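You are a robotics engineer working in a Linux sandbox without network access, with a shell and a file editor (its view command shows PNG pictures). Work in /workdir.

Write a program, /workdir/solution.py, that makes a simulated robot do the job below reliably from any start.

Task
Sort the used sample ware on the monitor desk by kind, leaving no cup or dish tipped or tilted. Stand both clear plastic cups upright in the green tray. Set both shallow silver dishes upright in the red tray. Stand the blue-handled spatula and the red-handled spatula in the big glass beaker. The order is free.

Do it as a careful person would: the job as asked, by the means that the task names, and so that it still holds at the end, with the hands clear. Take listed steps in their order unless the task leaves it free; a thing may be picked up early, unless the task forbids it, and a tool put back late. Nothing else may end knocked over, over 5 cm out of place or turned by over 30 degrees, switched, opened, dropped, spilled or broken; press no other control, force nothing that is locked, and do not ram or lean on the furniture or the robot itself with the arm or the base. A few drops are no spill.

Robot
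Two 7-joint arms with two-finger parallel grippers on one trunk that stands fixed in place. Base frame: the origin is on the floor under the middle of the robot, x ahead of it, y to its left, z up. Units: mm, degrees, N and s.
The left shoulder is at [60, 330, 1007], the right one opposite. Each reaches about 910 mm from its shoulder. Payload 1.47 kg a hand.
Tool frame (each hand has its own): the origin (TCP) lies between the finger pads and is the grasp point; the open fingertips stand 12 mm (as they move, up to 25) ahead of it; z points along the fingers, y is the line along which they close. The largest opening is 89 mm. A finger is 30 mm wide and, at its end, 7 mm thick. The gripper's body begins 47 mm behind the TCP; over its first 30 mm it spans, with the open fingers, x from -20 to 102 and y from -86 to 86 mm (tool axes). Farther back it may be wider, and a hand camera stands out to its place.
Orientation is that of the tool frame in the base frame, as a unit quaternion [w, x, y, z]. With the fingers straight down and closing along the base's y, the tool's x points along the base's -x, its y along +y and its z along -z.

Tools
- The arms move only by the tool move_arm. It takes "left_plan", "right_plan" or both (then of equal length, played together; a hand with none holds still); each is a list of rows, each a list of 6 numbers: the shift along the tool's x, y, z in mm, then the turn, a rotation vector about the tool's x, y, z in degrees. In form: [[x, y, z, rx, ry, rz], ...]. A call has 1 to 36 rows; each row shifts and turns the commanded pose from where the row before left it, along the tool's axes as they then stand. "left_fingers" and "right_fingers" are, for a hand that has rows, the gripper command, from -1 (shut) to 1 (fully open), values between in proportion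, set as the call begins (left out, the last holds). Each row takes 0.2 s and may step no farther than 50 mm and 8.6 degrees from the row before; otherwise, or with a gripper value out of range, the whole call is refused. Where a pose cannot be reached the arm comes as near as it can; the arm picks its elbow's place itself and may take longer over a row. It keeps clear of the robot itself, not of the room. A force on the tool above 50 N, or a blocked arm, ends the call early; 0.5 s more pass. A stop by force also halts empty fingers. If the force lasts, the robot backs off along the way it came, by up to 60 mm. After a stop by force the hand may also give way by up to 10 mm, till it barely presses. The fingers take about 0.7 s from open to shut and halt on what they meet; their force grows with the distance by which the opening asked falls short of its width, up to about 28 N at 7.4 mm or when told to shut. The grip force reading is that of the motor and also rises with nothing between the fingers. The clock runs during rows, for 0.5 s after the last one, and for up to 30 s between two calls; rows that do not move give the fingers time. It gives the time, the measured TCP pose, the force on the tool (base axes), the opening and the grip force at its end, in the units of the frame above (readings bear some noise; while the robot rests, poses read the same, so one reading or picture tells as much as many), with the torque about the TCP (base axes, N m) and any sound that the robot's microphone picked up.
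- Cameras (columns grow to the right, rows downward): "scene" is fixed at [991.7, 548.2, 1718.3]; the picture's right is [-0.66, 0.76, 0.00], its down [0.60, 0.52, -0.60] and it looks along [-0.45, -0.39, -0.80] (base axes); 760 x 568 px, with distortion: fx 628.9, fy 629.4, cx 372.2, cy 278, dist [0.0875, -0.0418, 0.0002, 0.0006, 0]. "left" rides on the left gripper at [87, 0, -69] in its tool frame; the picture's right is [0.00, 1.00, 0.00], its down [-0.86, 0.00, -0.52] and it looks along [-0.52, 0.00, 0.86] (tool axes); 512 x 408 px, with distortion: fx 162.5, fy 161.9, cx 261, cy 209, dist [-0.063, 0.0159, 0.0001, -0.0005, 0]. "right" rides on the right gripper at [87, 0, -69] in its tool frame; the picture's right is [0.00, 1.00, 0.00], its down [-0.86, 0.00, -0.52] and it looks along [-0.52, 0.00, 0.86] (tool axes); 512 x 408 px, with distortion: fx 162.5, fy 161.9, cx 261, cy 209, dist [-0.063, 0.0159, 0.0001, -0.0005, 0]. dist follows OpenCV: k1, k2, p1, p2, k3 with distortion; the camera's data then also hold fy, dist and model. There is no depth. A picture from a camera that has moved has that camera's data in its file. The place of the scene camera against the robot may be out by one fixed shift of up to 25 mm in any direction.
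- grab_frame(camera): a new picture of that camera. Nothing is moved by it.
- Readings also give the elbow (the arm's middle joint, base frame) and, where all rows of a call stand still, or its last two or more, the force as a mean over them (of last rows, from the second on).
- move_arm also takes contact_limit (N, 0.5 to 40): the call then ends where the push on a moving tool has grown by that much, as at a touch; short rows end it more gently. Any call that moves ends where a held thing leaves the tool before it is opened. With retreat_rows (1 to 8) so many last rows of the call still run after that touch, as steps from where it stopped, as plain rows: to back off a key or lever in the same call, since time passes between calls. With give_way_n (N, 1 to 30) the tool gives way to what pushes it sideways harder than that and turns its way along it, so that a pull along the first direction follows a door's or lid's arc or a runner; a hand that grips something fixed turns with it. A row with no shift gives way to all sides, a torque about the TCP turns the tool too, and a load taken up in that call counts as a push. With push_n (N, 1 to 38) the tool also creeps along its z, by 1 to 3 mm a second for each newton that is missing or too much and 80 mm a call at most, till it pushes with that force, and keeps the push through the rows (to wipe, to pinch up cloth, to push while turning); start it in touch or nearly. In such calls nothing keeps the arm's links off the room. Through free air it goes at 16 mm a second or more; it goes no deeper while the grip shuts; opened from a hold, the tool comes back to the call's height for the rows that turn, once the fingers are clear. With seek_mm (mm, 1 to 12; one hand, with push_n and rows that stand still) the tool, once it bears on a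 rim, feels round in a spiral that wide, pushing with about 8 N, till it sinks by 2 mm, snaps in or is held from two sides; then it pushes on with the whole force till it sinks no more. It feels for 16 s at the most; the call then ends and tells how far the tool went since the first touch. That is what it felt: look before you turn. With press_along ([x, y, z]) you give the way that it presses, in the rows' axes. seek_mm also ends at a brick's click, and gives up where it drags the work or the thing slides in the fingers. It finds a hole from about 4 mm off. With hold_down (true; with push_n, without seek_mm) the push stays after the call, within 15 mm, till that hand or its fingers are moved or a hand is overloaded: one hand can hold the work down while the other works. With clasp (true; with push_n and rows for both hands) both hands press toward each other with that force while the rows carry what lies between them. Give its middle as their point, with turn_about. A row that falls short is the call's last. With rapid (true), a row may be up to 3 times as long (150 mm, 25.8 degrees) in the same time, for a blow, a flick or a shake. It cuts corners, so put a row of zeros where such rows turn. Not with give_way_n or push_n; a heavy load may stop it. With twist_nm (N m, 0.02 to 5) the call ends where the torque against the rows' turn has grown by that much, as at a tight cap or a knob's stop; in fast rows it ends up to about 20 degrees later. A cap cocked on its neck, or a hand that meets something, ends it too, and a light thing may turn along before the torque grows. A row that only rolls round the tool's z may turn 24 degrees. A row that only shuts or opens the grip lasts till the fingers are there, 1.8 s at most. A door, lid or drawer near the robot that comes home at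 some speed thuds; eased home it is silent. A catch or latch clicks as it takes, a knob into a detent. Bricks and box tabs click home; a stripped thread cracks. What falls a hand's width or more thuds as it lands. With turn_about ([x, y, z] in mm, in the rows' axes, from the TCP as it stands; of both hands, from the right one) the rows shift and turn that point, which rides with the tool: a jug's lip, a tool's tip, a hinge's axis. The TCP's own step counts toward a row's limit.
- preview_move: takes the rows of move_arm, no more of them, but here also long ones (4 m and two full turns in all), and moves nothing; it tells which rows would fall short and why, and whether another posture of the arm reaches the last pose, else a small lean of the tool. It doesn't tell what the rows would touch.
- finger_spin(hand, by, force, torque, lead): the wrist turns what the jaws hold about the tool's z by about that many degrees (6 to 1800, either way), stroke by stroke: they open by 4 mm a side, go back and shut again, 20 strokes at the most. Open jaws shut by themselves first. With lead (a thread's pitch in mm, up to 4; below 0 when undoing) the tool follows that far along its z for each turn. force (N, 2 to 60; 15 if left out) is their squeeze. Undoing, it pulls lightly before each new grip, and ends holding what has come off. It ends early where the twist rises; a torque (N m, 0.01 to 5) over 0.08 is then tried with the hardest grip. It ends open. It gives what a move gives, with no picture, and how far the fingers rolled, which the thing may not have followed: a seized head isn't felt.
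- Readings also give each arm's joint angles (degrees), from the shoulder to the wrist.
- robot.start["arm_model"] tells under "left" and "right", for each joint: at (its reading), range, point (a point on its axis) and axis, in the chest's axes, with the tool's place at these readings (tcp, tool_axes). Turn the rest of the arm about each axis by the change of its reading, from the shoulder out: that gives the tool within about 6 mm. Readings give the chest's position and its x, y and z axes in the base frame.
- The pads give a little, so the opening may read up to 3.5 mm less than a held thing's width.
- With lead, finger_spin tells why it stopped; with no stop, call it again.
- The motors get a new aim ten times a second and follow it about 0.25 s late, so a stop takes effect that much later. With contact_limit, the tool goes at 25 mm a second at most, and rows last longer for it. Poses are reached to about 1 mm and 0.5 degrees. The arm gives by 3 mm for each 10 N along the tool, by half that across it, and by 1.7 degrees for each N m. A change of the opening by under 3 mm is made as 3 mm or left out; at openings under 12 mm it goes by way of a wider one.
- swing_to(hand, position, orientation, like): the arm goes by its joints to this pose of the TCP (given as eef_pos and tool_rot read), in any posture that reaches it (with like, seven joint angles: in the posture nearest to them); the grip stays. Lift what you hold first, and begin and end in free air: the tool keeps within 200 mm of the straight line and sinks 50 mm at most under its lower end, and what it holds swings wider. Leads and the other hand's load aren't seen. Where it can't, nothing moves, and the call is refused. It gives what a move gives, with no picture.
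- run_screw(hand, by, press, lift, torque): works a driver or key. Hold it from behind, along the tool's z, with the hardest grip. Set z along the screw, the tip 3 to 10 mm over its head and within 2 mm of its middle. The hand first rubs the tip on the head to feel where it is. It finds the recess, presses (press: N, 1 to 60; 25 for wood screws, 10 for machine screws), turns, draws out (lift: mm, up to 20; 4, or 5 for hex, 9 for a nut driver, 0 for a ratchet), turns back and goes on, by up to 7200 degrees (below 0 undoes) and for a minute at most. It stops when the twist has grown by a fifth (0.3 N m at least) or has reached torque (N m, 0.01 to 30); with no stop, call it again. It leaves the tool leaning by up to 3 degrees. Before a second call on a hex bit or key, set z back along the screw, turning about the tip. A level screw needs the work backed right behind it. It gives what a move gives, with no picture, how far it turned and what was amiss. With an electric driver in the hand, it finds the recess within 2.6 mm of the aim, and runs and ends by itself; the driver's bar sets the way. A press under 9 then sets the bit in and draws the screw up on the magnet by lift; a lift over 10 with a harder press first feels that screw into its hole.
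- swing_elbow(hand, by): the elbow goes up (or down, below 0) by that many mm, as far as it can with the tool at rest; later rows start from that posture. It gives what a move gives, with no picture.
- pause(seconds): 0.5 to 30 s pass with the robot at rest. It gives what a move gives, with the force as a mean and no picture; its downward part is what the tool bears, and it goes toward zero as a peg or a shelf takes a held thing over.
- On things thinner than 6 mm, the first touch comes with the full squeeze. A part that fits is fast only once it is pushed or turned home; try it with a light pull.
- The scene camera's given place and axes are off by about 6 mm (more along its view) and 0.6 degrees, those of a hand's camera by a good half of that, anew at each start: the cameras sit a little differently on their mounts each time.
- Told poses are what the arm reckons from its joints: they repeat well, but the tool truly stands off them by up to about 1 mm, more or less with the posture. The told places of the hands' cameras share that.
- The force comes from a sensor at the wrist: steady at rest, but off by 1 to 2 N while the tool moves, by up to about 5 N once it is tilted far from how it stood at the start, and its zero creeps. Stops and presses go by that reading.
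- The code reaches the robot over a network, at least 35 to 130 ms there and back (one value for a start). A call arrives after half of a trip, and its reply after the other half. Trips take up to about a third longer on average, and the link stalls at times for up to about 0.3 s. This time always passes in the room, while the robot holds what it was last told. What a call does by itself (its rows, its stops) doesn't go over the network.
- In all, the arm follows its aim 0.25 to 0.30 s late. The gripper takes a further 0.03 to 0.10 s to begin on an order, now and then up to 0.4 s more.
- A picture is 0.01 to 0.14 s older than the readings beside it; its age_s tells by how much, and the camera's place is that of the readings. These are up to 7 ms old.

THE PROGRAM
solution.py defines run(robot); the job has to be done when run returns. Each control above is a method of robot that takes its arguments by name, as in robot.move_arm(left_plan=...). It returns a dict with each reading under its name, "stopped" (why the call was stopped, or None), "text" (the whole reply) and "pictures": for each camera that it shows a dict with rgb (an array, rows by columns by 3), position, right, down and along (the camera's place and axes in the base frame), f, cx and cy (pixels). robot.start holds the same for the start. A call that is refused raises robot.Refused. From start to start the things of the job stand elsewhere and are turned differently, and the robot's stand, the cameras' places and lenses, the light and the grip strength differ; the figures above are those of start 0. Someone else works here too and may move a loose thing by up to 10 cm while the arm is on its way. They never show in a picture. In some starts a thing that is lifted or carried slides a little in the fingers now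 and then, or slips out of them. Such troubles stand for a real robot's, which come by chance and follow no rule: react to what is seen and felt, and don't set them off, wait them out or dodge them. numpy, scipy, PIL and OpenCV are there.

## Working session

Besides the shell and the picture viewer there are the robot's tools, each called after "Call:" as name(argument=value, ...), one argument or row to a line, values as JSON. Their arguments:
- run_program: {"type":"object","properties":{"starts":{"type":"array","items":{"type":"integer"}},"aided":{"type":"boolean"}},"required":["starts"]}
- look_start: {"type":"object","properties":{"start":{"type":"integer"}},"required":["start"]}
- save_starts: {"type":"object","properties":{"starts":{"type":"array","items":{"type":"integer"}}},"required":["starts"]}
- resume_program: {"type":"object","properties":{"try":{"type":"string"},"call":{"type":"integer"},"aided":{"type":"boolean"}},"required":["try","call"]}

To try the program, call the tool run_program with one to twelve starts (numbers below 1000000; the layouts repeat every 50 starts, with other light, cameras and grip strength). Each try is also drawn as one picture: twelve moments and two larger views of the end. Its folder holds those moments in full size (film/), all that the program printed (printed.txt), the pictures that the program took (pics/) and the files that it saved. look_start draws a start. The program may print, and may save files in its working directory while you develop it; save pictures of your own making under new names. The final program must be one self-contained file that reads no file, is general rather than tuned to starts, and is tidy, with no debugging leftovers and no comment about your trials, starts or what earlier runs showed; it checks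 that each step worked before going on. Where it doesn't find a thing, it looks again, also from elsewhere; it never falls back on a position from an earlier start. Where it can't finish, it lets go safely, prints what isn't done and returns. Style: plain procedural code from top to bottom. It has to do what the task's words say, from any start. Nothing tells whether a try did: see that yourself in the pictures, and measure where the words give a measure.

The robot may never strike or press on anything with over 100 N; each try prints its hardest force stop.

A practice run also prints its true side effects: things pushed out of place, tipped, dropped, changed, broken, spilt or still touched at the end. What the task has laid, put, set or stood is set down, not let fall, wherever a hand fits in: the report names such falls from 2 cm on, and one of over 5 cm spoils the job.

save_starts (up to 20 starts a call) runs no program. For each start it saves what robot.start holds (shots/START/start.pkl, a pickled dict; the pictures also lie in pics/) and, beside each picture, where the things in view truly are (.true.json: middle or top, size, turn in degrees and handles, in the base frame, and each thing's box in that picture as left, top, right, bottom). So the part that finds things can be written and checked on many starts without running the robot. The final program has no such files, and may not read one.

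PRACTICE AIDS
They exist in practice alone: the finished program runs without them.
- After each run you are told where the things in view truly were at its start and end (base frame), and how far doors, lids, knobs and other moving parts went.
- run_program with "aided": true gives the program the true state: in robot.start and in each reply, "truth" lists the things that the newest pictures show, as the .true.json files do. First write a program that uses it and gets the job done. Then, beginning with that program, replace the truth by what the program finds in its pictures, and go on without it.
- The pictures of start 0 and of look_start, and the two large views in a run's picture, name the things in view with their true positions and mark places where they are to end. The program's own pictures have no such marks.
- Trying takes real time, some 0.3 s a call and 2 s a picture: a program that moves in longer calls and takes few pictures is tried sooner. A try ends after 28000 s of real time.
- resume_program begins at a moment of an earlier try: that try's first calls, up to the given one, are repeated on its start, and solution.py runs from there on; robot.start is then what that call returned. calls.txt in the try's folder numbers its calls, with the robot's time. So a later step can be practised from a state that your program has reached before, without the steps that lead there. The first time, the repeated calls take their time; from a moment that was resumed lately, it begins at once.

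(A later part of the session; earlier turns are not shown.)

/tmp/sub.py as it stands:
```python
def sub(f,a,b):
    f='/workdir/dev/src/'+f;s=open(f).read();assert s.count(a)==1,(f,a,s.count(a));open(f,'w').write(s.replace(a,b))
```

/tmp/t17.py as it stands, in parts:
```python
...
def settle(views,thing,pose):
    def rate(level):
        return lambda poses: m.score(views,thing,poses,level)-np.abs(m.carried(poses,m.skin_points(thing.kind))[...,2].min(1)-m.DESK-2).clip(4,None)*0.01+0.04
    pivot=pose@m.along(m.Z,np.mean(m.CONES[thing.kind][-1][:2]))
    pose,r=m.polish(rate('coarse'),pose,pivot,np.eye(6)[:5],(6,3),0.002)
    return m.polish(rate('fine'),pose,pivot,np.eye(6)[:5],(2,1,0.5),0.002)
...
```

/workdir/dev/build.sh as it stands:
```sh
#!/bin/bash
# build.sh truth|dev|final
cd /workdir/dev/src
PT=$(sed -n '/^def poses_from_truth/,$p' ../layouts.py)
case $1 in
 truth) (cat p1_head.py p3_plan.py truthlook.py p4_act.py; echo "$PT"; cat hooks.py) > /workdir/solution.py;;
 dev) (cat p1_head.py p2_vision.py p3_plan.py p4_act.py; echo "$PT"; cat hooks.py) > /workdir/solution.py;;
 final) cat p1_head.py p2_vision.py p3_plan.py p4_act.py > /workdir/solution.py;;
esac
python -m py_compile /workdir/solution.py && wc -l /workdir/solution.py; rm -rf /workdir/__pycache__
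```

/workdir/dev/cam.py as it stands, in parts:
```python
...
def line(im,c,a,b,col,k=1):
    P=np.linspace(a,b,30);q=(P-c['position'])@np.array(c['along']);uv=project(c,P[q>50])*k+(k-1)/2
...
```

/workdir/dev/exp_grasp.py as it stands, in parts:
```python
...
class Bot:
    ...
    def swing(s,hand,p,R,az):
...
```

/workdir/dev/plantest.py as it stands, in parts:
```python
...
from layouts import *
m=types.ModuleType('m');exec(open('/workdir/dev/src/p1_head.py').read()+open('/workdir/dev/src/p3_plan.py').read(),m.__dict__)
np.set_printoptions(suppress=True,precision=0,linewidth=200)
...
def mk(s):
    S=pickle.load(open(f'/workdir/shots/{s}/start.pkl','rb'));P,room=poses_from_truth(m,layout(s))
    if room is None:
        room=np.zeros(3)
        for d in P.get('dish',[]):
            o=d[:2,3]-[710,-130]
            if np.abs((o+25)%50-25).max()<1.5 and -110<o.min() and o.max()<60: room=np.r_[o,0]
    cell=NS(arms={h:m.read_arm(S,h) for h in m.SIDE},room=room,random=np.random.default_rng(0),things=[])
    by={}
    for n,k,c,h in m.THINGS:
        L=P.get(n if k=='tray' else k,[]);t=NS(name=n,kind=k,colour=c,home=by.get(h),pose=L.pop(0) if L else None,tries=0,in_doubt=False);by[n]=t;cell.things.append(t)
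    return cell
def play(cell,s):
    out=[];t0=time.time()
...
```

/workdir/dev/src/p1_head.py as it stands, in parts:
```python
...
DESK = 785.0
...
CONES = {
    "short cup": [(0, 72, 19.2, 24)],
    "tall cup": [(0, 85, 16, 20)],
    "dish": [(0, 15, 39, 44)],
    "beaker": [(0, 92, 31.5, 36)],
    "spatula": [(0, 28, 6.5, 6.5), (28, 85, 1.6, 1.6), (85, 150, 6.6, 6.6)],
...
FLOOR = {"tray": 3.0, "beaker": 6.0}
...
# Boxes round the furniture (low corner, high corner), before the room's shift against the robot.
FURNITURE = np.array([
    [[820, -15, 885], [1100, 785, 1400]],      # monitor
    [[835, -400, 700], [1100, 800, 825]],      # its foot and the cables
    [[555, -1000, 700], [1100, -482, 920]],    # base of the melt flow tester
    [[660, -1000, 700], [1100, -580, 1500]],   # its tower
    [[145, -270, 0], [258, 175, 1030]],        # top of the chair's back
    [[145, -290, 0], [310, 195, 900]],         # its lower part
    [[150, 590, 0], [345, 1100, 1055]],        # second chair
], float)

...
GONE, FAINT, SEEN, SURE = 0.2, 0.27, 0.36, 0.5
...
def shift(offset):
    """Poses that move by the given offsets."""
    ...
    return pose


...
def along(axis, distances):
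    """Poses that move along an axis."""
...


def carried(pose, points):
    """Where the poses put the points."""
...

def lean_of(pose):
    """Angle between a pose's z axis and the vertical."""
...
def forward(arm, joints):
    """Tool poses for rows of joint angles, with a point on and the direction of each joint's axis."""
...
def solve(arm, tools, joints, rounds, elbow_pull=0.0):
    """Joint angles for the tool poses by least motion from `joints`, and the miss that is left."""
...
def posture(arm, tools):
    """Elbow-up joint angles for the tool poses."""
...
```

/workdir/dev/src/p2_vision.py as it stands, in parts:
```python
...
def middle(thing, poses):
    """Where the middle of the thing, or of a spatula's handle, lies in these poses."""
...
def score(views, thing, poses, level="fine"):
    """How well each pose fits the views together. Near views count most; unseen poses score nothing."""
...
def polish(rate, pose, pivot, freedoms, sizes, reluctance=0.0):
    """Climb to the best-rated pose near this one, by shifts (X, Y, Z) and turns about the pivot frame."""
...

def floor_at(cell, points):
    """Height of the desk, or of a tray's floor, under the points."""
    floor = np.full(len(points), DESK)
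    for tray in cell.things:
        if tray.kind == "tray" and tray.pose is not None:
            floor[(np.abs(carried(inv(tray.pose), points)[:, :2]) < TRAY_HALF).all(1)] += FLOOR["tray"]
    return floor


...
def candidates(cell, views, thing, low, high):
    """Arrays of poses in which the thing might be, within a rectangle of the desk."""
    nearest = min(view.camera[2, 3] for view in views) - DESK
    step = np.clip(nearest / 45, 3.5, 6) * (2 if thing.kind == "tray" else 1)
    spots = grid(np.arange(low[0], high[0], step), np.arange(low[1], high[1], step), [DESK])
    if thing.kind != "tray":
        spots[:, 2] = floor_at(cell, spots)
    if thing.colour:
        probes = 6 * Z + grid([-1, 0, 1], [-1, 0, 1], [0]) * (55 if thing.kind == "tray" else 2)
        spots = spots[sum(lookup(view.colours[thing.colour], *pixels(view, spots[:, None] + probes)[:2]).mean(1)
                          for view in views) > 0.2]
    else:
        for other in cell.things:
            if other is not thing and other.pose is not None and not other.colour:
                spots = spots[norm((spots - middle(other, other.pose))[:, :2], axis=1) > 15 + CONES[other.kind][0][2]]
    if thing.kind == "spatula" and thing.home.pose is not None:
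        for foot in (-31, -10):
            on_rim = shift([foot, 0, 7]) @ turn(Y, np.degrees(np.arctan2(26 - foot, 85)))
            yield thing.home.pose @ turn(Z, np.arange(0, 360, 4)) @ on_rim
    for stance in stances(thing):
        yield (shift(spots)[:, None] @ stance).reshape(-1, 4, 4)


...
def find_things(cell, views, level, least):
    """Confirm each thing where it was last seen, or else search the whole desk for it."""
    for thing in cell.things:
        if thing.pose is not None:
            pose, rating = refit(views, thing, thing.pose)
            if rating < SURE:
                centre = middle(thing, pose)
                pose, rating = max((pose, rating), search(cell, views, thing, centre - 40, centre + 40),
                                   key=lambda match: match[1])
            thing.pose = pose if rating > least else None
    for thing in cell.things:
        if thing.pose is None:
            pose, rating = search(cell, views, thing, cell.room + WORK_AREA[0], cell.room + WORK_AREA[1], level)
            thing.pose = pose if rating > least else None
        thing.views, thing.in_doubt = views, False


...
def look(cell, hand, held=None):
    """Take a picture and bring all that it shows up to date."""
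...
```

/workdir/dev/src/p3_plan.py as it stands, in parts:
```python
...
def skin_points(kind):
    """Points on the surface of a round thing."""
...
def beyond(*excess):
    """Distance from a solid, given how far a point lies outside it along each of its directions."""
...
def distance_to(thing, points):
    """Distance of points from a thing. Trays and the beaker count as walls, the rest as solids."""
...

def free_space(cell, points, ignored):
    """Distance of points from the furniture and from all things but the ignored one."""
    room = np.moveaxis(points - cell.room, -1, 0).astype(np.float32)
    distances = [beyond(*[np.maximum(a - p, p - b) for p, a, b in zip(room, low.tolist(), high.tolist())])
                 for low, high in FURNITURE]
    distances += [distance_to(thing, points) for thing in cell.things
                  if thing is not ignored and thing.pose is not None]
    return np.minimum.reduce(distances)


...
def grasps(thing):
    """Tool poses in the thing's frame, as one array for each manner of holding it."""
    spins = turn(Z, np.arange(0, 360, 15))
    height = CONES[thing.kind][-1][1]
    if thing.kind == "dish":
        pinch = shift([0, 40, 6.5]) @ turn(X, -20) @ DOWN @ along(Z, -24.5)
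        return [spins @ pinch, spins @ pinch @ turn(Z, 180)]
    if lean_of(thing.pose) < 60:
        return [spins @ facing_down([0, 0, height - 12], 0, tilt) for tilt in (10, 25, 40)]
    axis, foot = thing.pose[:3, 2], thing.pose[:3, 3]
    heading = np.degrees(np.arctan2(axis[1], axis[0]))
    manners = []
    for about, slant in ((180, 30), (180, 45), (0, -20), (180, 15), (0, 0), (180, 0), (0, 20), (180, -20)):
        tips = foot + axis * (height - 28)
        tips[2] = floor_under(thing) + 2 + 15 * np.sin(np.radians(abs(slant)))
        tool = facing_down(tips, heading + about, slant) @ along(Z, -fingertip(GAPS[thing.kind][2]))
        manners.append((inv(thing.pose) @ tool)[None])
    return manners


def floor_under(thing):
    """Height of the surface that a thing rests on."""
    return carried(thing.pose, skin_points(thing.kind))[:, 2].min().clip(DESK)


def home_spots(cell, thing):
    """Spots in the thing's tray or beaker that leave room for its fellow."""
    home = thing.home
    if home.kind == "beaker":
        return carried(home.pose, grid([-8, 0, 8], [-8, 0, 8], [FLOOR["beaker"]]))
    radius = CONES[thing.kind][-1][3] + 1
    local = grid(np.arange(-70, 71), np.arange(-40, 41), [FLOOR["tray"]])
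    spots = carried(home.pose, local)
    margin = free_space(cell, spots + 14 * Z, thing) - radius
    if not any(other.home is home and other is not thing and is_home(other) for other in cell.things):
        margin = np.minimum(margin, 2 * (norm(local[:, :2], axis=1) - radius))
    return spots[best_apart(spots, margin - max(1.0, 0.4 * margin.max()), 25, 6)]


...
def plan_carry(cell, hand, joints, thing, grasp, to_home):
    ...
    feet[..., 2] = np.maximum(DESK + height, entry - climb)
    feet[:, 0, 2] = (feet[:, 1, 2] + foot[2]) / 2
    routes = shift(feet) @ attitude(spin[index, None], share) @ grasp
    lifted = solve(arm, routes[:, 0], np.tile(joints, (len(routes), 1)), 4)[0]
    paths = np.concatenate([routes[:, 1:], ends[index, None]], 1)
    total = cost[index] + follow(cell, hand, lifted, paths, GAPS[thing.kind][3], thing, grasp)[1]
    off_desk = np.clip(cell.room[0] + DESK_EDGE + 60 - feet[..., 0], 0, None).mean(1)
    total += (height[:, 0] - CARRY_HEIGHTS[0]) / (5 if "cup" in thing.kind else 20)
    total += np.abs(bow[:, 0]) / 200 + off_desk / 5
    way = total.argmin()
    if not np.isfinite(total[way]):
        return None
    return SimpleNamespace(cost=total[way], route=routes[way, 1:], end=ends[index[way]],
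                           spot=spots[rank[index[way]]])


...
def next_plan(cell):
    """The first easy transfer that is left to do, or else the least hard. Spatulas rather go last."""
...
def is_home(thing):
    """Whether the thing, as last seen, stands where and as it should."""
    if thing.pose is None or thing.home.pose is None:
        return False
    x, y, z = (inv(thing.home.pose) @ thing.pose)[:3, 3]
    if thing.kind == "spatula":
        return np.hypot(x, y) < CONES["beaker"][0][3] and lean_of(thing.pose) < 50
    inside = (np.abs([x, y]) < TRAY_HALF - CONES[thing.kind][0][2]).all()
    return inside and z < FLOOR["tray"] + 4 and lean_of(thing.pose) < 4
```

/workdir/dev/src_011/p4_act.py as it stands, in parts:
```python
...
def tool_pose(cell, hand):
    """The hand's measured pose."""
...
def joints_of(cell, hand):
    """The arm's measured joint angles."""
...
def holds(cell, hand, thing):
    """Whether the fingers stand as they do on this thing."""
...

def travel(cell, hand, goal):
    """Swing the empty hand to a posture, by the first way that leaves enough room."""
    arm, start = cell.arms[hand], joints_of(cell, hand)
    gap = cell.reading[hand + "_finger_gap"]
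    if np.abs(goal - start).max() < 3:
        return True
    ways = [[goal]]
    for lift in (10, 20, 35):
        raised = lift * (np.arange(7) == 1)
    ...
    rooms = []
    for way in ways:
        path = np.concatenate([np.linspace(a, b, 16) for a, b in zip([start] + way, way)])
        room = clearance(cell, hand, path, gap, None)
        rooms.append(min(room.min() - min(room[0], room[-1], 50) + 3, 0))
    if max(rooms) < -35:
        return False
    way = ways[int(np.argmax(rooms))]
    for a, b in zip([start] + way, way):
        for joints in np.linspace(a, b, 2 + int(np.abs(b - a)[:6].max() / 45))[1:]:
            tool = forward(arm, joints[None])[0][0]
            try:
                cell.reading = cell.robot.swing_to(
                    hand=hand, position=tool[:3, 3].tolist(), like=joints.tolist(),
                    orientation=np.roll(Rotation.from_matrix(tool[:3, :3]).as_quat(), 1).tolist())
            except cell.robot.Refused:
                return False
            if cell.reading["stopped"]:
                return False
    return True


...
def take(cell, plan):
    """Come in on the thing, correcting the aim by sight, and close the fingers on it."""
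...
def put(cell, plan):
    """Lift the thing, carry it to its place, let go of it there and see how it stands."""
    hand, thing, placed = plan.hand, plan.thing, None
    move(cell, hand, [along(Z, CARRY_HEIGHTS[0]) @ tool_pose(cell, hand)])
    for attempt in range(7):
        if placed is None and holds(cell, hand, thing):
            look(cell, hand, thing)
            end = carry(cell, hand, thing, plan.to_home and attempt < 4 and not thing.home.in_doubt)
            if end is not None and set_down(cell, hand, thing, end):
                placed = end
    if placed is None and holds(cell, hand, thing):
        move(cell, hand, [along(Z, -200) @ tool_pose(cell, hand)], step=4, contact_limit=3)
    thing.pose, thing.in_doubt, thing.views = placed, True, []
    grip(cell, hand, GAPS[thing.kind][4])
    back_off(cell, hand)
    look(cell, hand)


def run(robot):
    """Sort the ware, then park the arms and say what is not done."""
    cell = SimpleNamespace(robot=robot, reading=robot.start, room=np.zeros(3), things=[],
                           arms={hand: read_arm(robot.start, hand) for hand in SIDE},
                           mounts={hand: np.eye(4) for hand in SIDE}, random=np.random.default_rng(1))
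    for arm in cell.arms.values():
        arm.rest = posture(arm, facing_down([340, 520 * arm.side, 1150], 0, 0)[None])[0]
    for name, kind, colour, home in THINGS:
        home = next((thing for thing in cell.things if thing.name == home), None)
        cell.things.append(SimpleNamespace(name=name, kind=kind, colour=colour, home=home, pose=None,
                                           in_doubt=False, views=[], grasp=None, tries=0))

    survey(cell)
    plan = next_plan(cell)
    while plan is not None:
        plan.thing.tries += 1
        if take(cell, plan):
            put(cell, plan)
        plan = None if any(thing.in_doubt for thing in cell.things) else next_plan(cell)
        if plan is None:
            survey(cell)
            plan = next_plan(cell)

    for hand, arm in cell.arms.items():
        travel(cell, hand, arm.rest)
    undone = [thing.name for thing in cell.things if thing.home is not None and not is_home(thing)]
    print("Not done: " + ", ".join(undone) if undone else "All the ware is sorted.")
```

View /tmp/z.png

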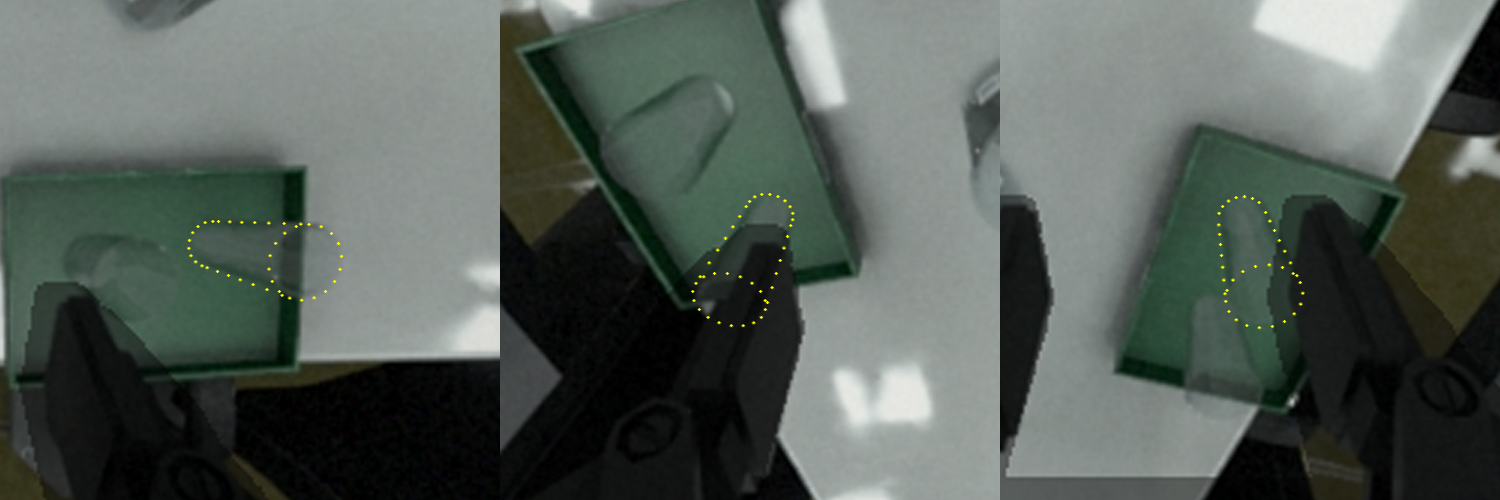

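```bash
cd /workdir; python - <<'E'
exec(open('/tmp/sub.py').read())
# furniture distance on its own
sub('p3_plan.py','''def free_space(cell, points, ignored):
    """Distance of points from the furniture and from all things but the ignored one."""
    room = np.moveaxis(points - cell.room, -1, 0).astype(np.float32)
    distances = [beyond(*[np.maximum(a - p, p - b) for p, a, b in zip(room, low.tolist(), high.tolist())])
                 for low, high in FURNITURE]
    distances += [distance_to(thing, points) for thing in cell.things
                  if thing is not ignored and thing.pose is not None]
    return np.minimum.reduce(distances)
''','''def off_furniture(cell, points):
    """Distance of points from the furniture."""
    room = np.moveaxis(points - cell.room, -1, 0).astype(np.float32)
    return np.minimum.reduce([beyond(*[np.maximum(a - p, p - b) for p, a, b in zip(room, low, high)])
                              for low, high in FURNITURE])


def free_space(cell, points, ignored):
    """Distance of points from the furniture and from all things but the ignored one."""
    distances = [distance_to(thing, points) for thing in cell.things
                 if thing is not ignored and thing.pose is not None]
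    return np.minimum.reduce(distances + [off_furniture(cell, points)])
''')
sub('p1_head.py',"FURNITURE = np.array([","FURNITURE = [")
sub('p1_head.py',"# second chair\n], float)","# second chair\n]")
sub('p2_vision.py','''    if thing.kind != "tray":
        spots[:, 2] = floor_at(cell, spots)
''','''    spots = spots[off_furniture(cell, spots) > 0]
    if thing.kind != "tray":
        spots[:, 2] = floor_at(cell, spots)
''')
sub('p2_vision.py','''def floor_at(''','''def settle(views, thing):
    """The thing's pose with height and tilt set free, if that fits clearly better: it may lie on something."""
    pose, pivot = thing.pose, thing.pose @ along(Z, np.mean(CONES[thing.kind][-1][:2]))
    for level, sizes in (("coarse", (6, 3)), ("fine", (2, 1, 0.5))):
        pose, rating = polish(lambda poses: score(views, thing, poses, level), pose, pivot,
                              np.eye(6)[:5], sizes, 0.002)
    lowest = carried(pose, skin_points(thing.kind))[:, 2].min()
    clearly_better = rating > max(SEEN, score(views, thing, thing.pose[None])[0] + 0.12)
    return pose if clearly_better and DESK - 5 < lowest < DESK + 25 else thing.pose


def floor_at(''')
sub('p2_vision.py','''        thing.views, thing.in_doubt = views, False
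''','''        if thing.pose is not None and thing.home is not None and level == "fine":
            thing.pose = settle(views, thing)
        thing.views, thing.in_doubt = views, False
''')
sub('p3_plan.py','''    height = CONES[thing.kind][-1][1]
    if thing.kind == "dish":''','''    _, height, _, radius = CONES[thing.kind][-1]
    if thing.kind == "dish":''')
sub('p3_plan.py','''        tips[2] = floor_under(thing) + 2 + 15''','''        tips[2] = max(tips[2] - 0.92 * radius, DESK) + 2 + 15''')
s=open('dev/src/p3_plan.py').read();i=s.index('def floor_under');j=s.index('def home_spots');open('dev/src/p3_plan.py','w').write(s[:i]+s[j:])
sub('p3_plan.py','''    total += np.abs(bow[:, 0]) / 200 + off_desk / 5
''','''    below = middle(thing, routes @ inv(grasp)) * [1, 1, 0] + (DESK + 8) * Z
    over_things = (free_space(cell, below, thing) < 45).mean(1) * norm(line[:, 0], axis=1)
    total += np.abs(bow[:, 0]) / 200 + off_desk / 5 + over_things / 80
''')
sub('p3_plan.py','''z < FLOOR["tray"] + 4 and lean_of(thing.pose) < 4''','''z < FLOOR["tray"] + 7 and lean_of(thing.pose) < 7''')
sub('p4_act.py','''def travel(cell, hand, goal):''','''def swing(cell, hand, joints):
    """Go by the joints to a posture. True if the arm arrived without being stopped."""
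    tool = forward(cell.arms[hand], joints[None])[0][0]
    try:
        cell.reading = cell.robot.swing_to(
            hand=hand, position=tool[:3, 3].tolist(), like=joints.tolist(),
            orientation=np.roll(Rotation.from_matrix(tool[:3, :3]).as_quat(), 1).tolist())
    except cell.robot.Refused:
        return False
    return not cell.reading["stopped"]


def raise_elbow(cell, hand):
    """Free an arm that was stopped: lift the hand a little and bring the elbow back up."""
    tool = along(Z, 15) @ tool_pose(cell, hand)
    swing(cell, hand, solve(cell.arms[hand], tool[None], joints_of(cell, hand)[None], 20, 0.6)[0][0])


def travel(cell, hand, goal):''')
sub('p4_act.py','''    for a, b in zip([start] + way, way):
        for joints in np.linspace(a, b, 2 + int(np.abs(b - a)[:6].max() / 45))[1:]:
            tool = forward(arm, joints[None])[0][0]
            try:
                cell.reading = cell.robot.swing_to(
                    hand=hand, position=tool[:3, 3].tolist(), like=joints.tolist(),
                    orientation=np.roll(Rotation.from_matrix(tool[:3, :3]).as_quat(), 1).tolist())
            except cell.robot.Refused:
                return False
            if cell.reading["stopped"]:
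                return False
    return True
''','''    return all(swing(cell, hand, joints) for a, b in zip([start] + way, way)
               for joints in np.linspace(a, b, 2 + int(np.abs(b - a)[:6].max() / 45))[1:])
''')
sub('p4_act.py','''        if placed is None and holds(cell, hand, thing):
            look(cell, hand, thing)
''','''        if placed is None and holds(cell, hand, thing):
            if cell.reading["stopped"]:
                raise_elbow(cell, hand)
            look(cell, hand, thing)
''')
sub('p4_act.py','''        if take(cell, plan):
            put(cell, plan)
        plan = None if any(thing.in_doubt for thing in cell.things) else next_plan(cell)
''','''        taken = take(cell, plan)
        if taken:
            put(cell, plan)
        unsure = any(thing.in_doubt for thing in cell.things) or not taken and plan.thing.tries > 2
        plan = None if unsure else next_plan(cell)
''')
s=open('dev/plantest.py').read()
s=s.replace("open('/workdir/dev/src/p1_head.py').read()+open('/workdir/dev/src/p3_plan.py').read()","''.join(open(f'/workdir/dev/src/{f}.py').read() for f in('p1_head','p2_vision','p3_plan'))")
s=s.replace("    return cell\n","""    if os.environ.get('ROOM'):
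        new=np.r_[eval(os.environ['ROOM']),0]
        for t in cell.things:
            if t.pose is not None: t.pose=m.shift(new-cell.room)@t.pose
        cell.room=new
    return cell
""")
open('dev/plantest.py','w').write(s)
E
grep -n "slip" runs/011_start24/log.txt | head -3
export OMP_NUM_THREADS=1 OPENBLAS_NUM_THREADS=1; (python dev/plantest.py 22 24 16 1 0 > /tmp/a.txt 2>&1 & ROOM=-50,-100 python dev/plantest.py 4 10 19 22 24 > /tmp/b.txt 2>&1; wait); cat /tmp/a.txt /tmp/b.txt
```

```text
22 [-50. -50.] tal l c7 t10 h38 | sho l c6 t10 h38 | sec r c12 t20 h38 | fir r c17 t20 h38 | red l c13 t15 h85 | blu l c21 t0 h38  70s
24 [-50. -50.] tal l c6 t10 h38 | sho l c6 t10 h38 | sec r c10 t20 h38 | fir r c20 t20 h38 | red l c10 t45 h38 | blu l c22 t0 h38  60s
16 [   0. -100.] sho l c7 t10 h38 | tal l c9 t25 h38 | fir r c10 t20 h38 | sec r c18 t20 h38 | red l c9 t30 h109 | blu l c15 t45 h38  64s
1 [   0. -100.] tal l c8 t10 h38 | sho l c5 t10 h38 | sec r c9 t20 h38 | fir r c16 t20 h38 | blu r c12 t20 h38 | red r c21 t0 h38  60s
0 [0. 0.] tal l c5 t10 h38 | sho l c5 t10 h38 | sec r c9 t20 h38 | fir r c17 t20 h38 | red l c12 t30 h38 | blu r c36 t30 h38  66s
4 [ -50 -100] tal l c7 t10 h38 | sho l c5 t10 h38 | sec r c13 t20 h38 | fir r c17 t20 h38 | red l c14 t0 h38 | blu l c21 t0 h38  60s
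10 [ -50 -100] tal l c8 t25 h38 | sho l c5 t10 h38 | sec r c13 t20 h38 | fir r c19 t20 h38 | blu l c13 t15 h38 | red l c20 t0 h38  72s
19 [ -50 -100] tal l c6 t10 h38 | sho l c5 t10 h38 | sec r c10 t20 h38 | fir r c19 t20 h38 | red l c11 t45 h38 | blu l c23 t0 h38  87s
22 [ -50 -100] tal l c7 t10 h38 | sho l c6 t10 h38 | sec r c13 t20 h38 | fir r c18 t20 h38 | red l c13 t15 h85 | blu l c40 t20 h38  59s
24 [ -50 -100] tal l c7 t10 h38 | sho l c6 t10 h38 | sec r c11 t20 h38 | fir r c21 t20 h38 | red l c10 t45 h38 | blu l c19 t0 h38  64s
```

```bash
cd /workdir; export OMP_NUM_THREADS=1 OPENBLAS_NUM_THREADS=1; (DETAIL=22 python dev/plantest.py 0 2 3 5 6 7 8 > /tmp/a.txt 2>&1 & DETAIL=22 python dev/plantest.py 25 26 27 28 29 9 11 > /tmp/b.txt 2>&1; wait); cat /tmp/a.txt /tmp/b.txt
```

```text
    0 blue spatula right cost 36 grasp [ 47. 118.  61.] route [61. 21. 13.] down [ 6.  3. 18.] q [  60.   42.   -6.   81.  -18.   16. -151.] end [512. 308. 926.] z [ 49.  46. -74.]
0 [0. 0.] tal l c5 t10 h38 | sho l c5 t10 h38 | sec r c9 t20 h38 | fir r c17 t20 h38 | red l c12 t30 h38 | blu r c36 t30 h38  58s
2 [0. 0.] tal l c4 t10 h38 | sho l c5 t10 h38 | sec r c9 t20 h38 | fir r c19 t20 h38 | red l c13 t30 h38 | blu l RELAY c4 t20 h38 | blu l c22 t20 h38  55s
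    3 red spatula left cost 23 grasp [ 44. 102.  31.] route [38. 26. 29.] down [13.  3. 46.] q [ 62.  49. -52.  97. -72.  26. 129.] end [751. 189. 913.] z [ 81.  50. -31.]
3 [0. 0.] tal l c5 t10 h38 | sho l c4 t10 h38 | sec r c10 t20 h38 | fir r c15 t20 h38 | blu l c13 t15 h40 | red l c23 t0 h38  57s
5 [0. 0.] tal l c6 t10 h38 | sho l c6 t10 h38 | sec r c10 t20 h38 | fir r c22 t20 h38 | red l c15 t20 h38 | blu l c20 t15 h38  52s
    6 blue spatula left cost 42 grasp [ 49. 104.  25.] route [47. 26. 24.] down [ 6.  4. 57.] q [ 56.  61. -57. 100. -80.  43. -31.] end [734. 378. 906.] z [62. 79.  3.]
6 [0. 0.] tal l c6 t10 h38 | sho l c5 t10 h38 | sec r c9 t20 h38 | fir r c18 t20 h38 | red l c13 t20 h38 | blu l c42 t20 h65  44s
7 [0. 0.] tal l c7 t10 h38 | sho l c6 t10 h38 | sec r c9 t20 h38 | fir r c18 t20 h38 | blu l c12 t15 h38 | red l c21 t0 h38  56s
8 [0. 0.] tal l c6 t10 h38 | sho l c7 t10 h38 | sec r c9 t20 h38 | fir r c21 t20 h38 | red l c13 t30 h38 | blu l c20 t0 h38  57s
25 [   0. -100.] tal l c8 t10 h38 | sho l c8 t10 h38 | fir r c10 t20 h38 | sec r c19 t20 h38 | red l c11 t30 h38 | blu r RELAY c4 t20 h38 | blu l c22 t0 h38  48s
26 [0. 0.] tal l c6 t10 h38 | sho l c6 t10 h38 | sec r c9 t20 h38 | fir r c17 t20 h38 | red l c14 t15 h38 | blu l c19 t0 h38  48s
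    27 blue spatula left cost 25 grasp [ 19. 118.  36.] route [19. 21. 35.] down [12.  3. 28.] q [ 65.  44. -67. 116. -90.  20. 147.] end [684. 363. 913.] z [ 71.  64. -31.]
27 [0. 0.] tal l c6 t10 h38 | sho l c5 t10 h38 | sec r c10 t20 h38 | fir r c18 t20 h38 | red l c11 t20 h38 | blu l c25 t0 h38  43s
28 [0. 0.] tal l c7 t10 h38 | sho l c6 t10 h38 | sec r c10 t20 h38 | fir r c19 t20 h38 | red l c14 t0 h38 | blu l c19 t0 h38  46s
29 [0. 0.] tal l c5 t10 h38 | sho l c5 t10 h38 | sec r c9 t20 h38 | fir r c17 t20 h38 | red l c10 t30 h38 | blu l c16 t30 h38  61s
    9 red spatula left cost 23 grasp [16. 45. 49.] route [21. 21. 48.] down [13.  2. 55.] q [  2.  16.  -8. 116.  52.  85.  42.] end [487. 188. 920.] z [-27. -79. -54.]
9 [  0. -50.] tal l c4 t10 h38 | sho l c4 t10 h38 | sec r c9 t20 h38 | fir r c16 t20 h38 | blu l c10 t45 h38 | red l c23 t15 h38  63s
11 [0. 0.] tal l c5 t10 h38 | sho l c5 t10 h38 | sec r c9 t20 h38 | fir r c17 t20 h38 | red l c11 t15 h38 | blu l c21 t0 h38  54s
```

```bash
cd /workdir; dev/build.sh dev
```

```text
1138 /workdir/solution.py
```

Call:
run_program(
  starts=[22,24,25,26,27,28,29,72],
  aided=true,
)

```text
start 22: the program ran to its end; ended at 419 s after 224 calls; force stops 0; side effects: none; picture: runs/012_start22/film.png
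truly, at the start (base frame, mm): tall sample cup middle [545.0, -51.0, 828.0], turned 29.0 degrees; passed tray top [614.0, 423.0, 788.0], turned 136.0 degrees; sample cup middle [562.0, 27.0, 821.0], turned -47.0 degrees; weighing dish middle [487.0, 238.0, 793.0], turned -93.0 degrees; rejected tray top [607.0, -372.0, 788.0], turned 163.0 degrees; weighing dish middle [660.0, -180.0, 793.0], turned -90.0 degrees; lab spatula middle [520.0, 110.0, 791.0], turned 6.0 degrees; mixing beaker middle [713.0, 171.0, 831.0], turned -3.0 degrees; lab spatula middle [527.0, -133.0, 791.0], turned -166.0 degrees
truly, at the end (base frame, mm): tall sample cup middle [592.0, 455.0, 831.0], turned 44.0 degrees; passed tray top [614.0, 423.0, 788.0], turned 136.0 degrees; sample cup middle [639.0, 386.0, 824.0], turned -60.0 degrees; weighing dish middle [569.0, -348.0, 795.0], turned -125.0 degrees; rejected tray top [607.0, -372.0, 788.0], turned 163.0 degrees; weighing dish middle [646.0, -400.0, 795.0], turned -121.0 degrees; lab spatula middle [722.0, 164.0, 855.0], turned 123.0 degrees; mixing beaker middle [713.0, 171.0, 831.0], turned -2.0 degrees; lab spatula middle [717.0, 181.0, 854.0], turned -127.0 degrees; melt flow tester start button middle [519.0, -742.0, 847.0], slid to -0.0 (shut 0.0, open 4.0); melt flow tester heat button middle [519.0, -776.0, 847.0], slid to -0.0 (shut 0.0, open 4.0)
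truly, parts that move: die plug knob slides from 0 (shut) to 35 (open) mm: 0 at the start, 0 to 0 on the way, 0 at the end; melt flow tester start button slides from 0 (shut) to 4 (open) mm: -0 at the start, -0 to -0 on the way, -0 at the end; melt flow tester heat button slides from 0 (shut) to 4 (open) mm: -0 at the start, -0 to -0 on the way, -0 at the end; computer power button slides from 0 (shut) to 4 (open) mm: -0 at the start, -0 to -0 on the way, -0 at the end; melt flow tester purge button slides from 0 (shut) to 4 (open) mm: -0 at the start, -0 to -0 on the way, -0 at the end; melt flow tester cut button slides from 0 (shut) to 4 (open) mm: -0 at the start, -0 to -0 on the way, -0 at the end; near chair seat turns from 0 (shut) to 360 (open) degrees: -0 at the start, -0 to -0 on the way, -0 at the end; left desk outlet switch turns from 0 (shut) to 24 (open) degrees: 24 at the start, 24 to 24 on the way, 24 at the end
All the ware is sorted.

start 24: the program ran to its end; ended at 542 s after 277 calls; force stops 0; side effects: none; picture: runs/012_start24/film.png
truly, at the start (base frame, mm): tall sample cup middle [597.0, -80.0, 828.0], turned 125.0 degrees; passed tray top [459.0, 285.0, 788.0], turned 92.0 degrees; sample cup middle [560.0, 11.0, 821.0], turned 164.0 degrees; weighing dish middle [470.0, 100.0, 793.0], turned -90.0 degrees; rejected tray top [556.0, -368.0, 788.0], turned -66.0 degrees; weighing dish middle [660.0, -180.0, 793.0], turned -90.0 degrees; lab spatula middle [480.0, -20.0, 791.0], turned -90.0 degrees; mixing beaker middle [654.0, 290.0, 831.0], turned -159.0 degrees; lab spatula middle [480.0, -100.0, 791.0], turned 0.0 degrees; passed tray middle [459.0, 285.0, 796.0], turned 92.0 degrees
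truly, at the end (base frame, mm): tall sample cup middle [466.0, 325.0, 831.0], turned 65.0 degrees; passed tray top [459.0, 285.0, 788.0], turned 92.0 degrees; sample cup middle [456.0, 246.0, 824.0], turned 89.0 degrees; weighing dish middle [552.0, -320.0, 795.0], turned 152.0 degrees; rejected tray top [556.0, -368.0, 788.0], turned -66.0 degrees; weighing dish middle [561.0, -413.0, 795.0], turned -150.0 degrees; lab spatula middle [657.0, 299.0, 855.0], turned -109.0 degrees; mixing beaker middle [654.0, 289.0, 831.0], turned -159.0 degrees; lab spatula middle [671.0, 264.0, 867.0], turned 111.0 degrees; die plug knob middle [663.0, -694.0, 1052.0], slid to 0.0 (shut 0.0, open 35.0); melt flow tester start button middle [519.0, -742.0, 847.0], slid to -0.0 (shut 0.0, open 4.0); melt flow tester heat button middle [519.0, -776.0, 847.0], slid to -0.0 (shut 0.0, open 4.0); passed tray middle [459.0, 285.0, 796.0], turned 92.0 degrees; rejected tray middle [556.0, -368.0, 796.0], turned -66.0 degrees
truly, parts that move: die plug knob slides from 0 (shut) to 35 (open) mm: 0 at the start, 0 to 0 on the way, 0 at the end; melt flow tester start button slides from 0 (shut) to 4 (open) mm: -0 at the start, -0 to -0 on the way, -0 at the end; melt flow tester heat button slides from 0 (shut) to 4 (open) mm: -0 at the start, -0 to -0 on the way, -0 at the end; computer power button slides from 0 (shut) to 4 (open) mm: -0 at the start, -0 to -0 on the way, -0 at the end; melt flow tester purge button slides from 0 (shut) to 4 (open) mm: -0 at the start, -0 to -0 on the way, -0 at the end; melt flow tester cut button slides from 0 (shut) to 4 (open) mm: -0 at the start, -0 to -0 on the way, -0 at the end; near chair seat turns from 0 (shut) to 360 (open) degrees: -0 at the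 start, -0 to -0 on the way, -0 at the end; left desk outlet switch turns from 0 (shut) to 24 (open) degrees: 24 at the start, 24 to 24 on the way, 24 at the end
Not done: red spatula

start 25: the program ran to its end; ended at 394 s after 216 calls; force stops 0; side effects: none; picture: runs/012_start25/film.png
truly, at the start (base frame, mm): tall sample cup middle [633.0, -66.0, 828.0], turned -49.0 degrees; passed tray top [523.0, 334.0, 788.0], turned -10.0 degrees; sample cup middle [675.0, 8.0, 821.0], turned 79.0 degrees; weighing dish middle [520.0, 50.0, 793.0], turned -90.0 degrees; rejected tray top [548.0, -451.0, 788.0], turned 88.0 degrees; weighing dish middle [710.0, -230.0, 793.0], turned -90.0 degrees; lab spatula middle [500.0, -230.0, 791.0], turned -76.0 degrees; mixing beaker middle [739.0, 361.0, 831.0], turned 11.0 degrees; lab spatula middle [639.0, -131.0, 791.0], turned 168.0 degrees; passed tray middle [523.0, 334.0, 796.0], turned -10.0 degrees
truly, at the end (base frame, mm): tall sample cup middle [565.0, 337.0, 831.0], turned -50.0 degrees; passed tray top [523.0, 334.0, 788.0], turned -10.0 degrees; sample cup middle [487.0, 335.0, 824.0], turned 124.0 degrees; weighing dish middle [532.0, -493.0, 795.0], turned -151.0 degrees; rejected tray top [548.0, -451.0, 788.0], turned 88.0 degrees; weighing dish middle [564.0, -405.0, 795.0], turned -149.0 degrees; lab spatula middle [747.0, 369.0, 855.0], turned -115.0 degrees; mixing beaker middle [739.0, 361.0, 831.0], turned 11.0 degrees; lab spatula middle [745.0, 351.0, 855.0], turned 137.0 degrees; rejected tray middle [548.0, -451.0, 796.0], turned 88.0 degrees; passed tray middle [523.0, 334.0, 796.0], turned -10.0 degrees
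truly, parts that move: computer power button slides from 0 (shut) to 4 (open) mm: -0 at the start, -0 to -0 on the way, -0 at the end; melt flow tester start button slides from 0 (shut) to 4 (open) mm: -0 at the start, -0 to -0 on the way, -0 at the end; melt flow tester heat button slides from 0 (shut) to 4 (open) mm: -0 at the start, -0 to -0 on the way, -0 at the end; near chair seat turns from 0 (shut) to 360 (open) degrees: -0 at the start, -0 to -0 on the way, -0 at the end; die plug knob slides from 0 (shut) to 35 (open) mm: 0 at the start, 0 to 0 on the way, 0 at the end
All the ware is sorted.

start 26: the program ran to its end; ended at 395 s after 207 calls; force stops 0; side effects: none; picture: runs/012_start26/film.png
truly, at the start (base frame, mm): tall sample cup middle [630.0, 107.0, 828.0], turned 81.0 degrees; passed tray top [562.0, 414.0, 788.0], turned 25.0 degrees; sample cup middle [624.0, 177.0, 821.0], turned 19.0 degrees; weighing dish middle [486.0, 129.0, 793.0], turned -178.0 degrees; rejected tray top [529.0, -319.0, 788.0], turned 21.0 degrees; weighing dish middle [710.0, -130.0, 793.0], turned -90.0 degrees; lab spatula middle [548.0, 21.0, 791.0], turned -147.0 degrees; mixing beaker middle [767.0, 147.0, 831.0], turned -140.0 degrees; lab spatula middle [505.0, -78.0, 791.0], turned 14.0 degrees
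truly, at the end (base frame, mm): tall sample cup middle [586.0, 443.0, 831.0], turned 96.0 degrees; passed tray top [562.0, 414.0, 788.0], turned 25.0 degrees; sample cup middle [532.0, 393.0, 824.0], turned 79.0 degrees; weighing dish middle [570.0, -290.0, 795.0], turned -178.0 degrees; rejected tray top [529.0, -319.0, 788.0], turned 21.0 degrees; weighing dish middle [494.0, -351.0, 795.0], turned -180.0 degrees; lab spatula middle [774.0, 156.0, 855.0], turned -133.0 degrees; mixing beaker middle [767.0, 147.0, 831.0], turned -140.0 degrees; lab spatula middle [772.0, 137.0, 855.0], turned 95.0 degrees; die plug knob middle [713.0, -644.0, 1052.0], slid to 0.0 (shut 0.0, open 35.0); melt flow tester start button middle [569.0, -692.0, 847.0], slid to -0.0 (shut 0.0, open 4.0); melt flow tester heat button middle [569.0, -726.0, 847.0], slid to -0.0 (shut 0.0, open 4.0); passed tray middle [562.0, 414.0, 796.0], turned 25.0 degrees; melt flow tester purge button middle [569.0, -760.0, 847.0], slid to -0.0 (shut 0.0, open 4.0)
truly, parts that move: die plug knob slides from 0 (shut) to 35 (open) mm: 0 at the start, 0 to 0 on the way, 0 at the end; melt flow tester start button slides from 0 (shut) to 4 (open) mm: -0 at the start, -0 to -0 on the way, -0 at the end; melt flow tester heat button slides from 0 (shut) to 4 (open) mm: -0 at the start, -0 to -0 on the way, -0 at the end; melt flow tester purge button slides from 0 (shut) to 4 (open) mm: -0 at the start, -0 to -0 on the way, -0 at the end; computer power button slides from 0 (shut) to 4 (open) mm: -0 at the start, -0 to -0 on the way, -0 at the end; melt flow tester cut button slides from 0 (shut) to 4 (open) mm: -0 at the start, -0 to -0 on the way, -0 at the end; melt flow tester power switch turns from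 0 (shut) to 24 (open) degrees: -0 at the start, -0 to -0 on the way, -0 at the end; near chair seat turns from 0 (shut) to 360 (open) degrees: -0 at the start, -0 to -0 on the way, -0 at the end
All the ware is sorted.

start 27: the program ran to its end; ended at 414 s after 204 calls; force stops 0; side effects: none; picture: runs/012_start27/film.png
truly, at the start (base frame, mm): tall sample cup middle [630.0, -41.0, 828.0], turned -115.0 degrees; passed tray top [522.0, 347.0, 788.0], turned 175.0 degrees; sample cup middle [674.0, 174.0, 821.0], turned 85.0 degrees; weighing dish middle [520.0, 150.0, 793.0], turned -90.0 degrees; rejected tray top [610.0, -361.0, 788.0], turned -40.0 degrees; weighing dish middle [710.0, -130.0, 793.0], turned -90.0 degrees; lab spatula middle [510.0, -18.0, 791.0], turned 61.0 degrees; mixing beaker middle [689.0, 360.0, 831.0], turned 93.0 degrees; lab spatula middle [642.0, 82.0, 791.0], turned 177.0 degrees; passed tray middle [522.0, 347.0, 796.0], turned 175.0 degrees
truly, at the end (base frame, mm): tall sample cup middle [483.0, 343.0, 831.0], turned -176.0 degrees; passed tray top [522.0, 347.0, 788.0], turned 175.0 degrees; sample cup middle [573.0, 320.0, 824.0], turned 128.0 degrees; weighing dish middle [587.0, -321.0, 795.0], turned -119.0 degrees; rejected tray top [610.0, -361.0, 788.0], turned -40.0 degrees; weighing dish middle [638.0, -398.0, 795.0], turned -106.0 degrees; lab spatula middle [684.0, 334.0, 855.0], turned 114.0 degrees; mixing beaker middle [684.0, 345.0, 831.0], turned 100.0 degrees; lab spatula middle [698.0, 342.0, 858.0], turned 115.0 degrees; melt flow tester start button middle [569.0, -692.0, 847.0], slid to -0.0 (shut 0.0, open 4.0); melt flow tester heat button middle [569.0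, -726.0, 847.0], slid to -0.0 (shut 0.0, open 4.0); passed tray middle [522.0, 347.0, 796.0], turned 175.0 degrees
truly, parts that move: die plug knob slides from 0 (shut) to 35 (open) mm: 0 at the start, 0 to 0 on the way, 0 at the end; melt flow tester start button slides from 0 (shut) to 4 (open) mm: -0 at the start, -0 to -0 on the way, -0 at the end; melt flow tester heat button slides from 0 (shut) to 4 (open) mm: -0 at the start, -0 to -0 on the way, -0 at the end; melt flow tester purge button slides from 0 (shut) to 4 (open) mm: -0 at the start, -0 to -0 on the way, -0 at the end; computer power button slides from 0 (shut) to 4 (open) mm: -0 at the start, -0 to -0 on the way, -0 at the end; melt flow tester cut button slides from 0 (shut) to 4 (open) mm: -0 at the start, -0 to -0 on the way, -0 at the end; melt flow tester power switch turns from 0 (shut) to 24 (open) degrees: -0 at the start, -0 to -0 on the way, -0 at the end; near chair seat turns from 0 (shut) to 360 (open) degrees: -0 at the start, -0 to -0 on the way, -0 at the end
Not done: red spatula

start 28: the program ran to its end; ended at 419 s after 229 calls; force stops 0; side effects: none; picture: runs/012_start28/film.png
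truly, at the start (base frame, mm): tall sample cup middle [629.0, -44.0, 828.0], turned -43.0 degrees; passed tray top [522.0, 547.0, 788.0], turned 67.0 degrees; sample cup middle [675.0, 114.0, 821.0], turned -2.0 degrees; weighing dish middle [520.0, 150.0, 793.0], turned -90.0 degrees; rejected tray top [553.0, -356.0, 788.0], turned -22.0 degrees; weighing dish middle [710.0, -130.0, 793.0], turned -90.0 degrees; lab spatula middle [567.0, 38.0, 791.0], turned -173.0 degrees; mixing beaker middle [749.0, 257.0, 831.0], turned 42.0 degrees; lab spatula middle [503.0, -75.0, 791.0], turned 30.0 degrees; rejected tray middle [553.0, -356.0, 796.0], turned -22.0 degrees
truly, at the end (base frame, mm): tall sample cup middle [547.0, 579.0, 831.0], turned -59.0 degrees; passed tray top [522.0, 547.0, 788.0], turned 67.0 degrees; sample cup middle [502.0, 513.0, 824.0], turned 84.0 degrees; weighing dish middle [595.0, -390.0, 795.0], turned 113.0 degrees; rejected tray top [553.0, -356.0, 788.0], turned -22.0 degrees; weighing dish middle [508.0, -352.0, 795.0], turned 14.0 degrees; lab spatula middle [751.0, 267.0, 854.0], turned -119.0 degrees; mixing beaker middle [749.0, 257.0, 831.0], turned 42.0 degrees; lab spatula middle [759.0, 251.0, 855.0], turned 133.0 degrees; passed tray middle [522.0, 547.0, 796.0], turned 67.0 degrees; melt flow tester start button middle [569.0, -692.0, 847.0], slid to -0.0 (shut 0.0, open 4.0); melt flow tester heat button middle [569.0, -726.0, 847.0], slid to -0.0 (shut 0.0, open 4.0); melt flow tester purge button middle [569.0, -760.0, 847.0], slid to -0.0 (shut 0.0, open 4.0); rejected tray middle [553.0, -356.0, 796.0], turned -22.0 degrees
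truly, parts that move: die plug knob slides from 0 (shut) to 35 (open) mm: 0 at the start, 0 to 0 on the way, 0 at the end; melt flow tester start button slides from 0 (shut) to 4 (open) mm: -0 at the start, -0 to -0 on the way, -0 at the end; melt flow tester heat button slides from 0 (shut) to 4 (open) mm: -0 at the start, -0 to -0 on the way, -0 at the end; melt flow tester purge button slides from 0 (shut) to 4 (open) mm: -0 at the start, -0 to -0 on the way, -0 at the end; computer power button slides from 0 (shut) to 4 (open) mm: -0 at the start, -0 to -0 on the way, -0 at the end; melt flow tester cut button slides from 0 (shut) to 4 (open) mm: -0 at the start, -0 to -0 on the way, -0 at the end; melt flow tester power switch turns from 0 (shut) to 24 (open) degrees: -0 at the start, -0 to -0 on the way, -0 at the end; near chair seat turns from 0 (shut) to 360 (open) degrees: -0 at the start, -0 to -0 on the way, -0 at the end
All the ware is sorted.

start 29: the program ran to its end; ended at 420 s after 195 calls; force stops 0; side effects: none; picture: runs/012_start29/film.png
truly, at the start (base frame, mm): tall sample cup middle [614.0, 61.0, 828.0], turned 168.0 degrees; passed tray top [542.0, 458.0, 788.0], turned 145.0 degrees; sample cup middle [620.0, 242.0, 821.0], turned -144.0 degrees; weighing dish middle [520.0, 150.0, 793.0], turned -90.0 degrees; rejected tray top [510.0, -310.0, 788.0], turned 84.0 degrees; weighing dish middle [710.0, -130.0, 793.0], turned -90.0 degrees; lab spatula middle [482.0, -77.0, 791.0], turned -94.0 degrees; mixing beaker middle [752.0, 367.0, 831.0], turned -152.0 degrees; lab spatula middle [611.0, -111.0, 791.0], turned -60.0 degrees; rejected tray middle [510.0, -310.0, 796.0], turned 84.0 degrees
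truly, at the end (base frame, mm): tall sample cup middle [516.0, 486.0, 831.0], turned -103.0 degrees; passed tray top [542.0, 458.0, 788.0], turned 145.0 degrees; sample cup middle [575.0, 433.0, 824.0], turned -175.0 degrees; weighing dish middle [504.0, -262.0, 795.0], turned 16.0 degrees; rejected tray top [510.0, -310.0, 788.0], turned 84.0 degrees; weighing dish middle [523.0, -355.0, 795.0], turned -115.0 degrees; lab spatula middle [762.0, 373.0, 855.0], turned -127.0 degrees; mixing beaker middle [752.0, 367.0, 831.0], turned -152.0 degrees; lab spatula middle [755.0, 357.0, 854.0], turned 118.0 degrees; melt flow tester start button middle [569.0, -692.0, 847.0], slid to -0.0 (shut 0.0, open 4.0); passed tray middle [542.0, 458.0, 796.0], turned 145.0 degrees; melt flow tester heat button middle [569.0, -726.0, 847.0], slid to -0.0 (shut 0.0, open 4.0); melt flow tester purge button middle [569.0, -760.0, 847.0], slid to -0.0 (shut 0.0, open 4.0)
truly, parts that move: die plug knob slides from 0 (shut) to 35 (open) mm: 0 at the start, 0 to 0 on the way, 0 at the end; melt flow tester start button slides from 0 (shut) to 4 (open) mm: -0 at the start, -0 to -0 on the way, -0 at the end; melt flow tester heat button slides from 0 (shut) to 4 (open) mm: -0 at the start, -0 to -0 on the way, -0 at the end; melt flow tester purge button slides from 0 (shut) to 4 (open) mm: -0 at the start, -0 to -0 on the way, -0 at the end; computer power button slides from 0 (shut) to 4 (open) mm: -0 at the start, -0 to -0 on the way, -0 at the end; melt flow tester cut button slides from 0 (shut) to 4 (open) mm: -0 at the start, -0 to -0 on the way, -0 at the end; melt flow tester power switch turns from 0 (shut) to 24 (open) degrees: -0 at the start, -0 to -0 on the way, -0 at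 the end; near chair seat turns from 0 (shut) to 360 (open) degrees: -0 at the start, -0 to -0 on the way, -0 at the end
All the ware is sorted.

start 72: the program ran to its end; ended at 349 s after 183 calls; force stops 0; side effects: none; picture: runs/012_start72/film.png
truly, at the start (base frame, mm): tall sample cup middle [545.0, -51.0, 828.0], turned 29.0 degrees; passed tray top [614.0, 423.0, 788.0], turned 136.0 degrees; sample cup middle [562.0, 27.0, 821.0], turned -47.0 degrees; weighing dish middle [487.0, 238.0, 793.0], turned -93.0 degrees; rejected tray top [607.0, -372.0, 788.0], turned 164.0 degrees; weighing dish middle [660.0, -180.0, 793.0], turned -90.0 degrees; lab spatula middle [520.0, 110.0, 791.0], turned 6.0 degrees; mixing beaker middle [713.0, 171.0, 831.0], turned -3.0 degrees; lab spatula middle [527.0, -133.0, 791.0], turned -166.0 degrees
truly, at the end (base frame, mm): tall sample cup middle [593.0, 454.0, 831.0], turned 43.0 degrees; passed tray top [614.0, 423.0, 788.0], turned 136.0 degrees; sample cup middle [639.0, 393.0, 824.0], turned -60.0 degrees; weighing dish middle [566.0, -342.0, 795.0], turned -138.0 degrees; rejected tray top [607.0, -372.0, 788.0], turned 163.0 degrees; weighing dish middle [646.0, -397.0, 795.0], turned -111.0 degrees; lab spatula middle [722.0, 164.0, 854.0], turned 124.0 degrees; mixing beaker middle [713.0, 171.0, 831.0], turned -3.0 degrees; lab spatula middle [718.0, 180.0, 856.0], turned -139.0 degrees; melt flow tester start button middle [519.0, -742.0, 847.0], slid to -0.0 (shut 0.0, open 4.0); melt flow tester heat button middle [519.0, -776.0, 847.0], slid to -0.0 (shut 0.0, open 4.0)
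truly, parts that move: melt flow tester start button slides from 0 (shut) to 4 (open) mm: -0 at the start, -0 to -0 on the way, -0 at the end; melt flow tester heat button slides from 0 (shut) to 4 (open) mm: -0 at the start, -0 to -0 on the way, -0 at the end; computer power button slides from 0 (shut) to 4 (open) mm: -0 at the start, -0 to -0 on the way, -0 at the end; melt flow tester purge button slides from 0 (shut) to 4 (open) mm: -0 at the start, -0 to -0 on the way, -0 at the end; melt flow tester cut button slides from 0 (shut) to 4 (open) mm: -0 at the start, -0 to -0 on the way, -0 at the end; near chair seat turns from 0 (shut) to 360 (open) degrees: -0 at the start, -0 to -0 on the way, -0 at the end; die plug knob slides from 0 (shut) to 35 (open) mm: 0 at the start, 0 to 0 on the way, 0 at the end; left desk outlet switch turns from 0 (shut) to 24 (open) degrees: 24 at the start, 24 to 24 on the way, 24 at the end
All the ware is sorted.
```

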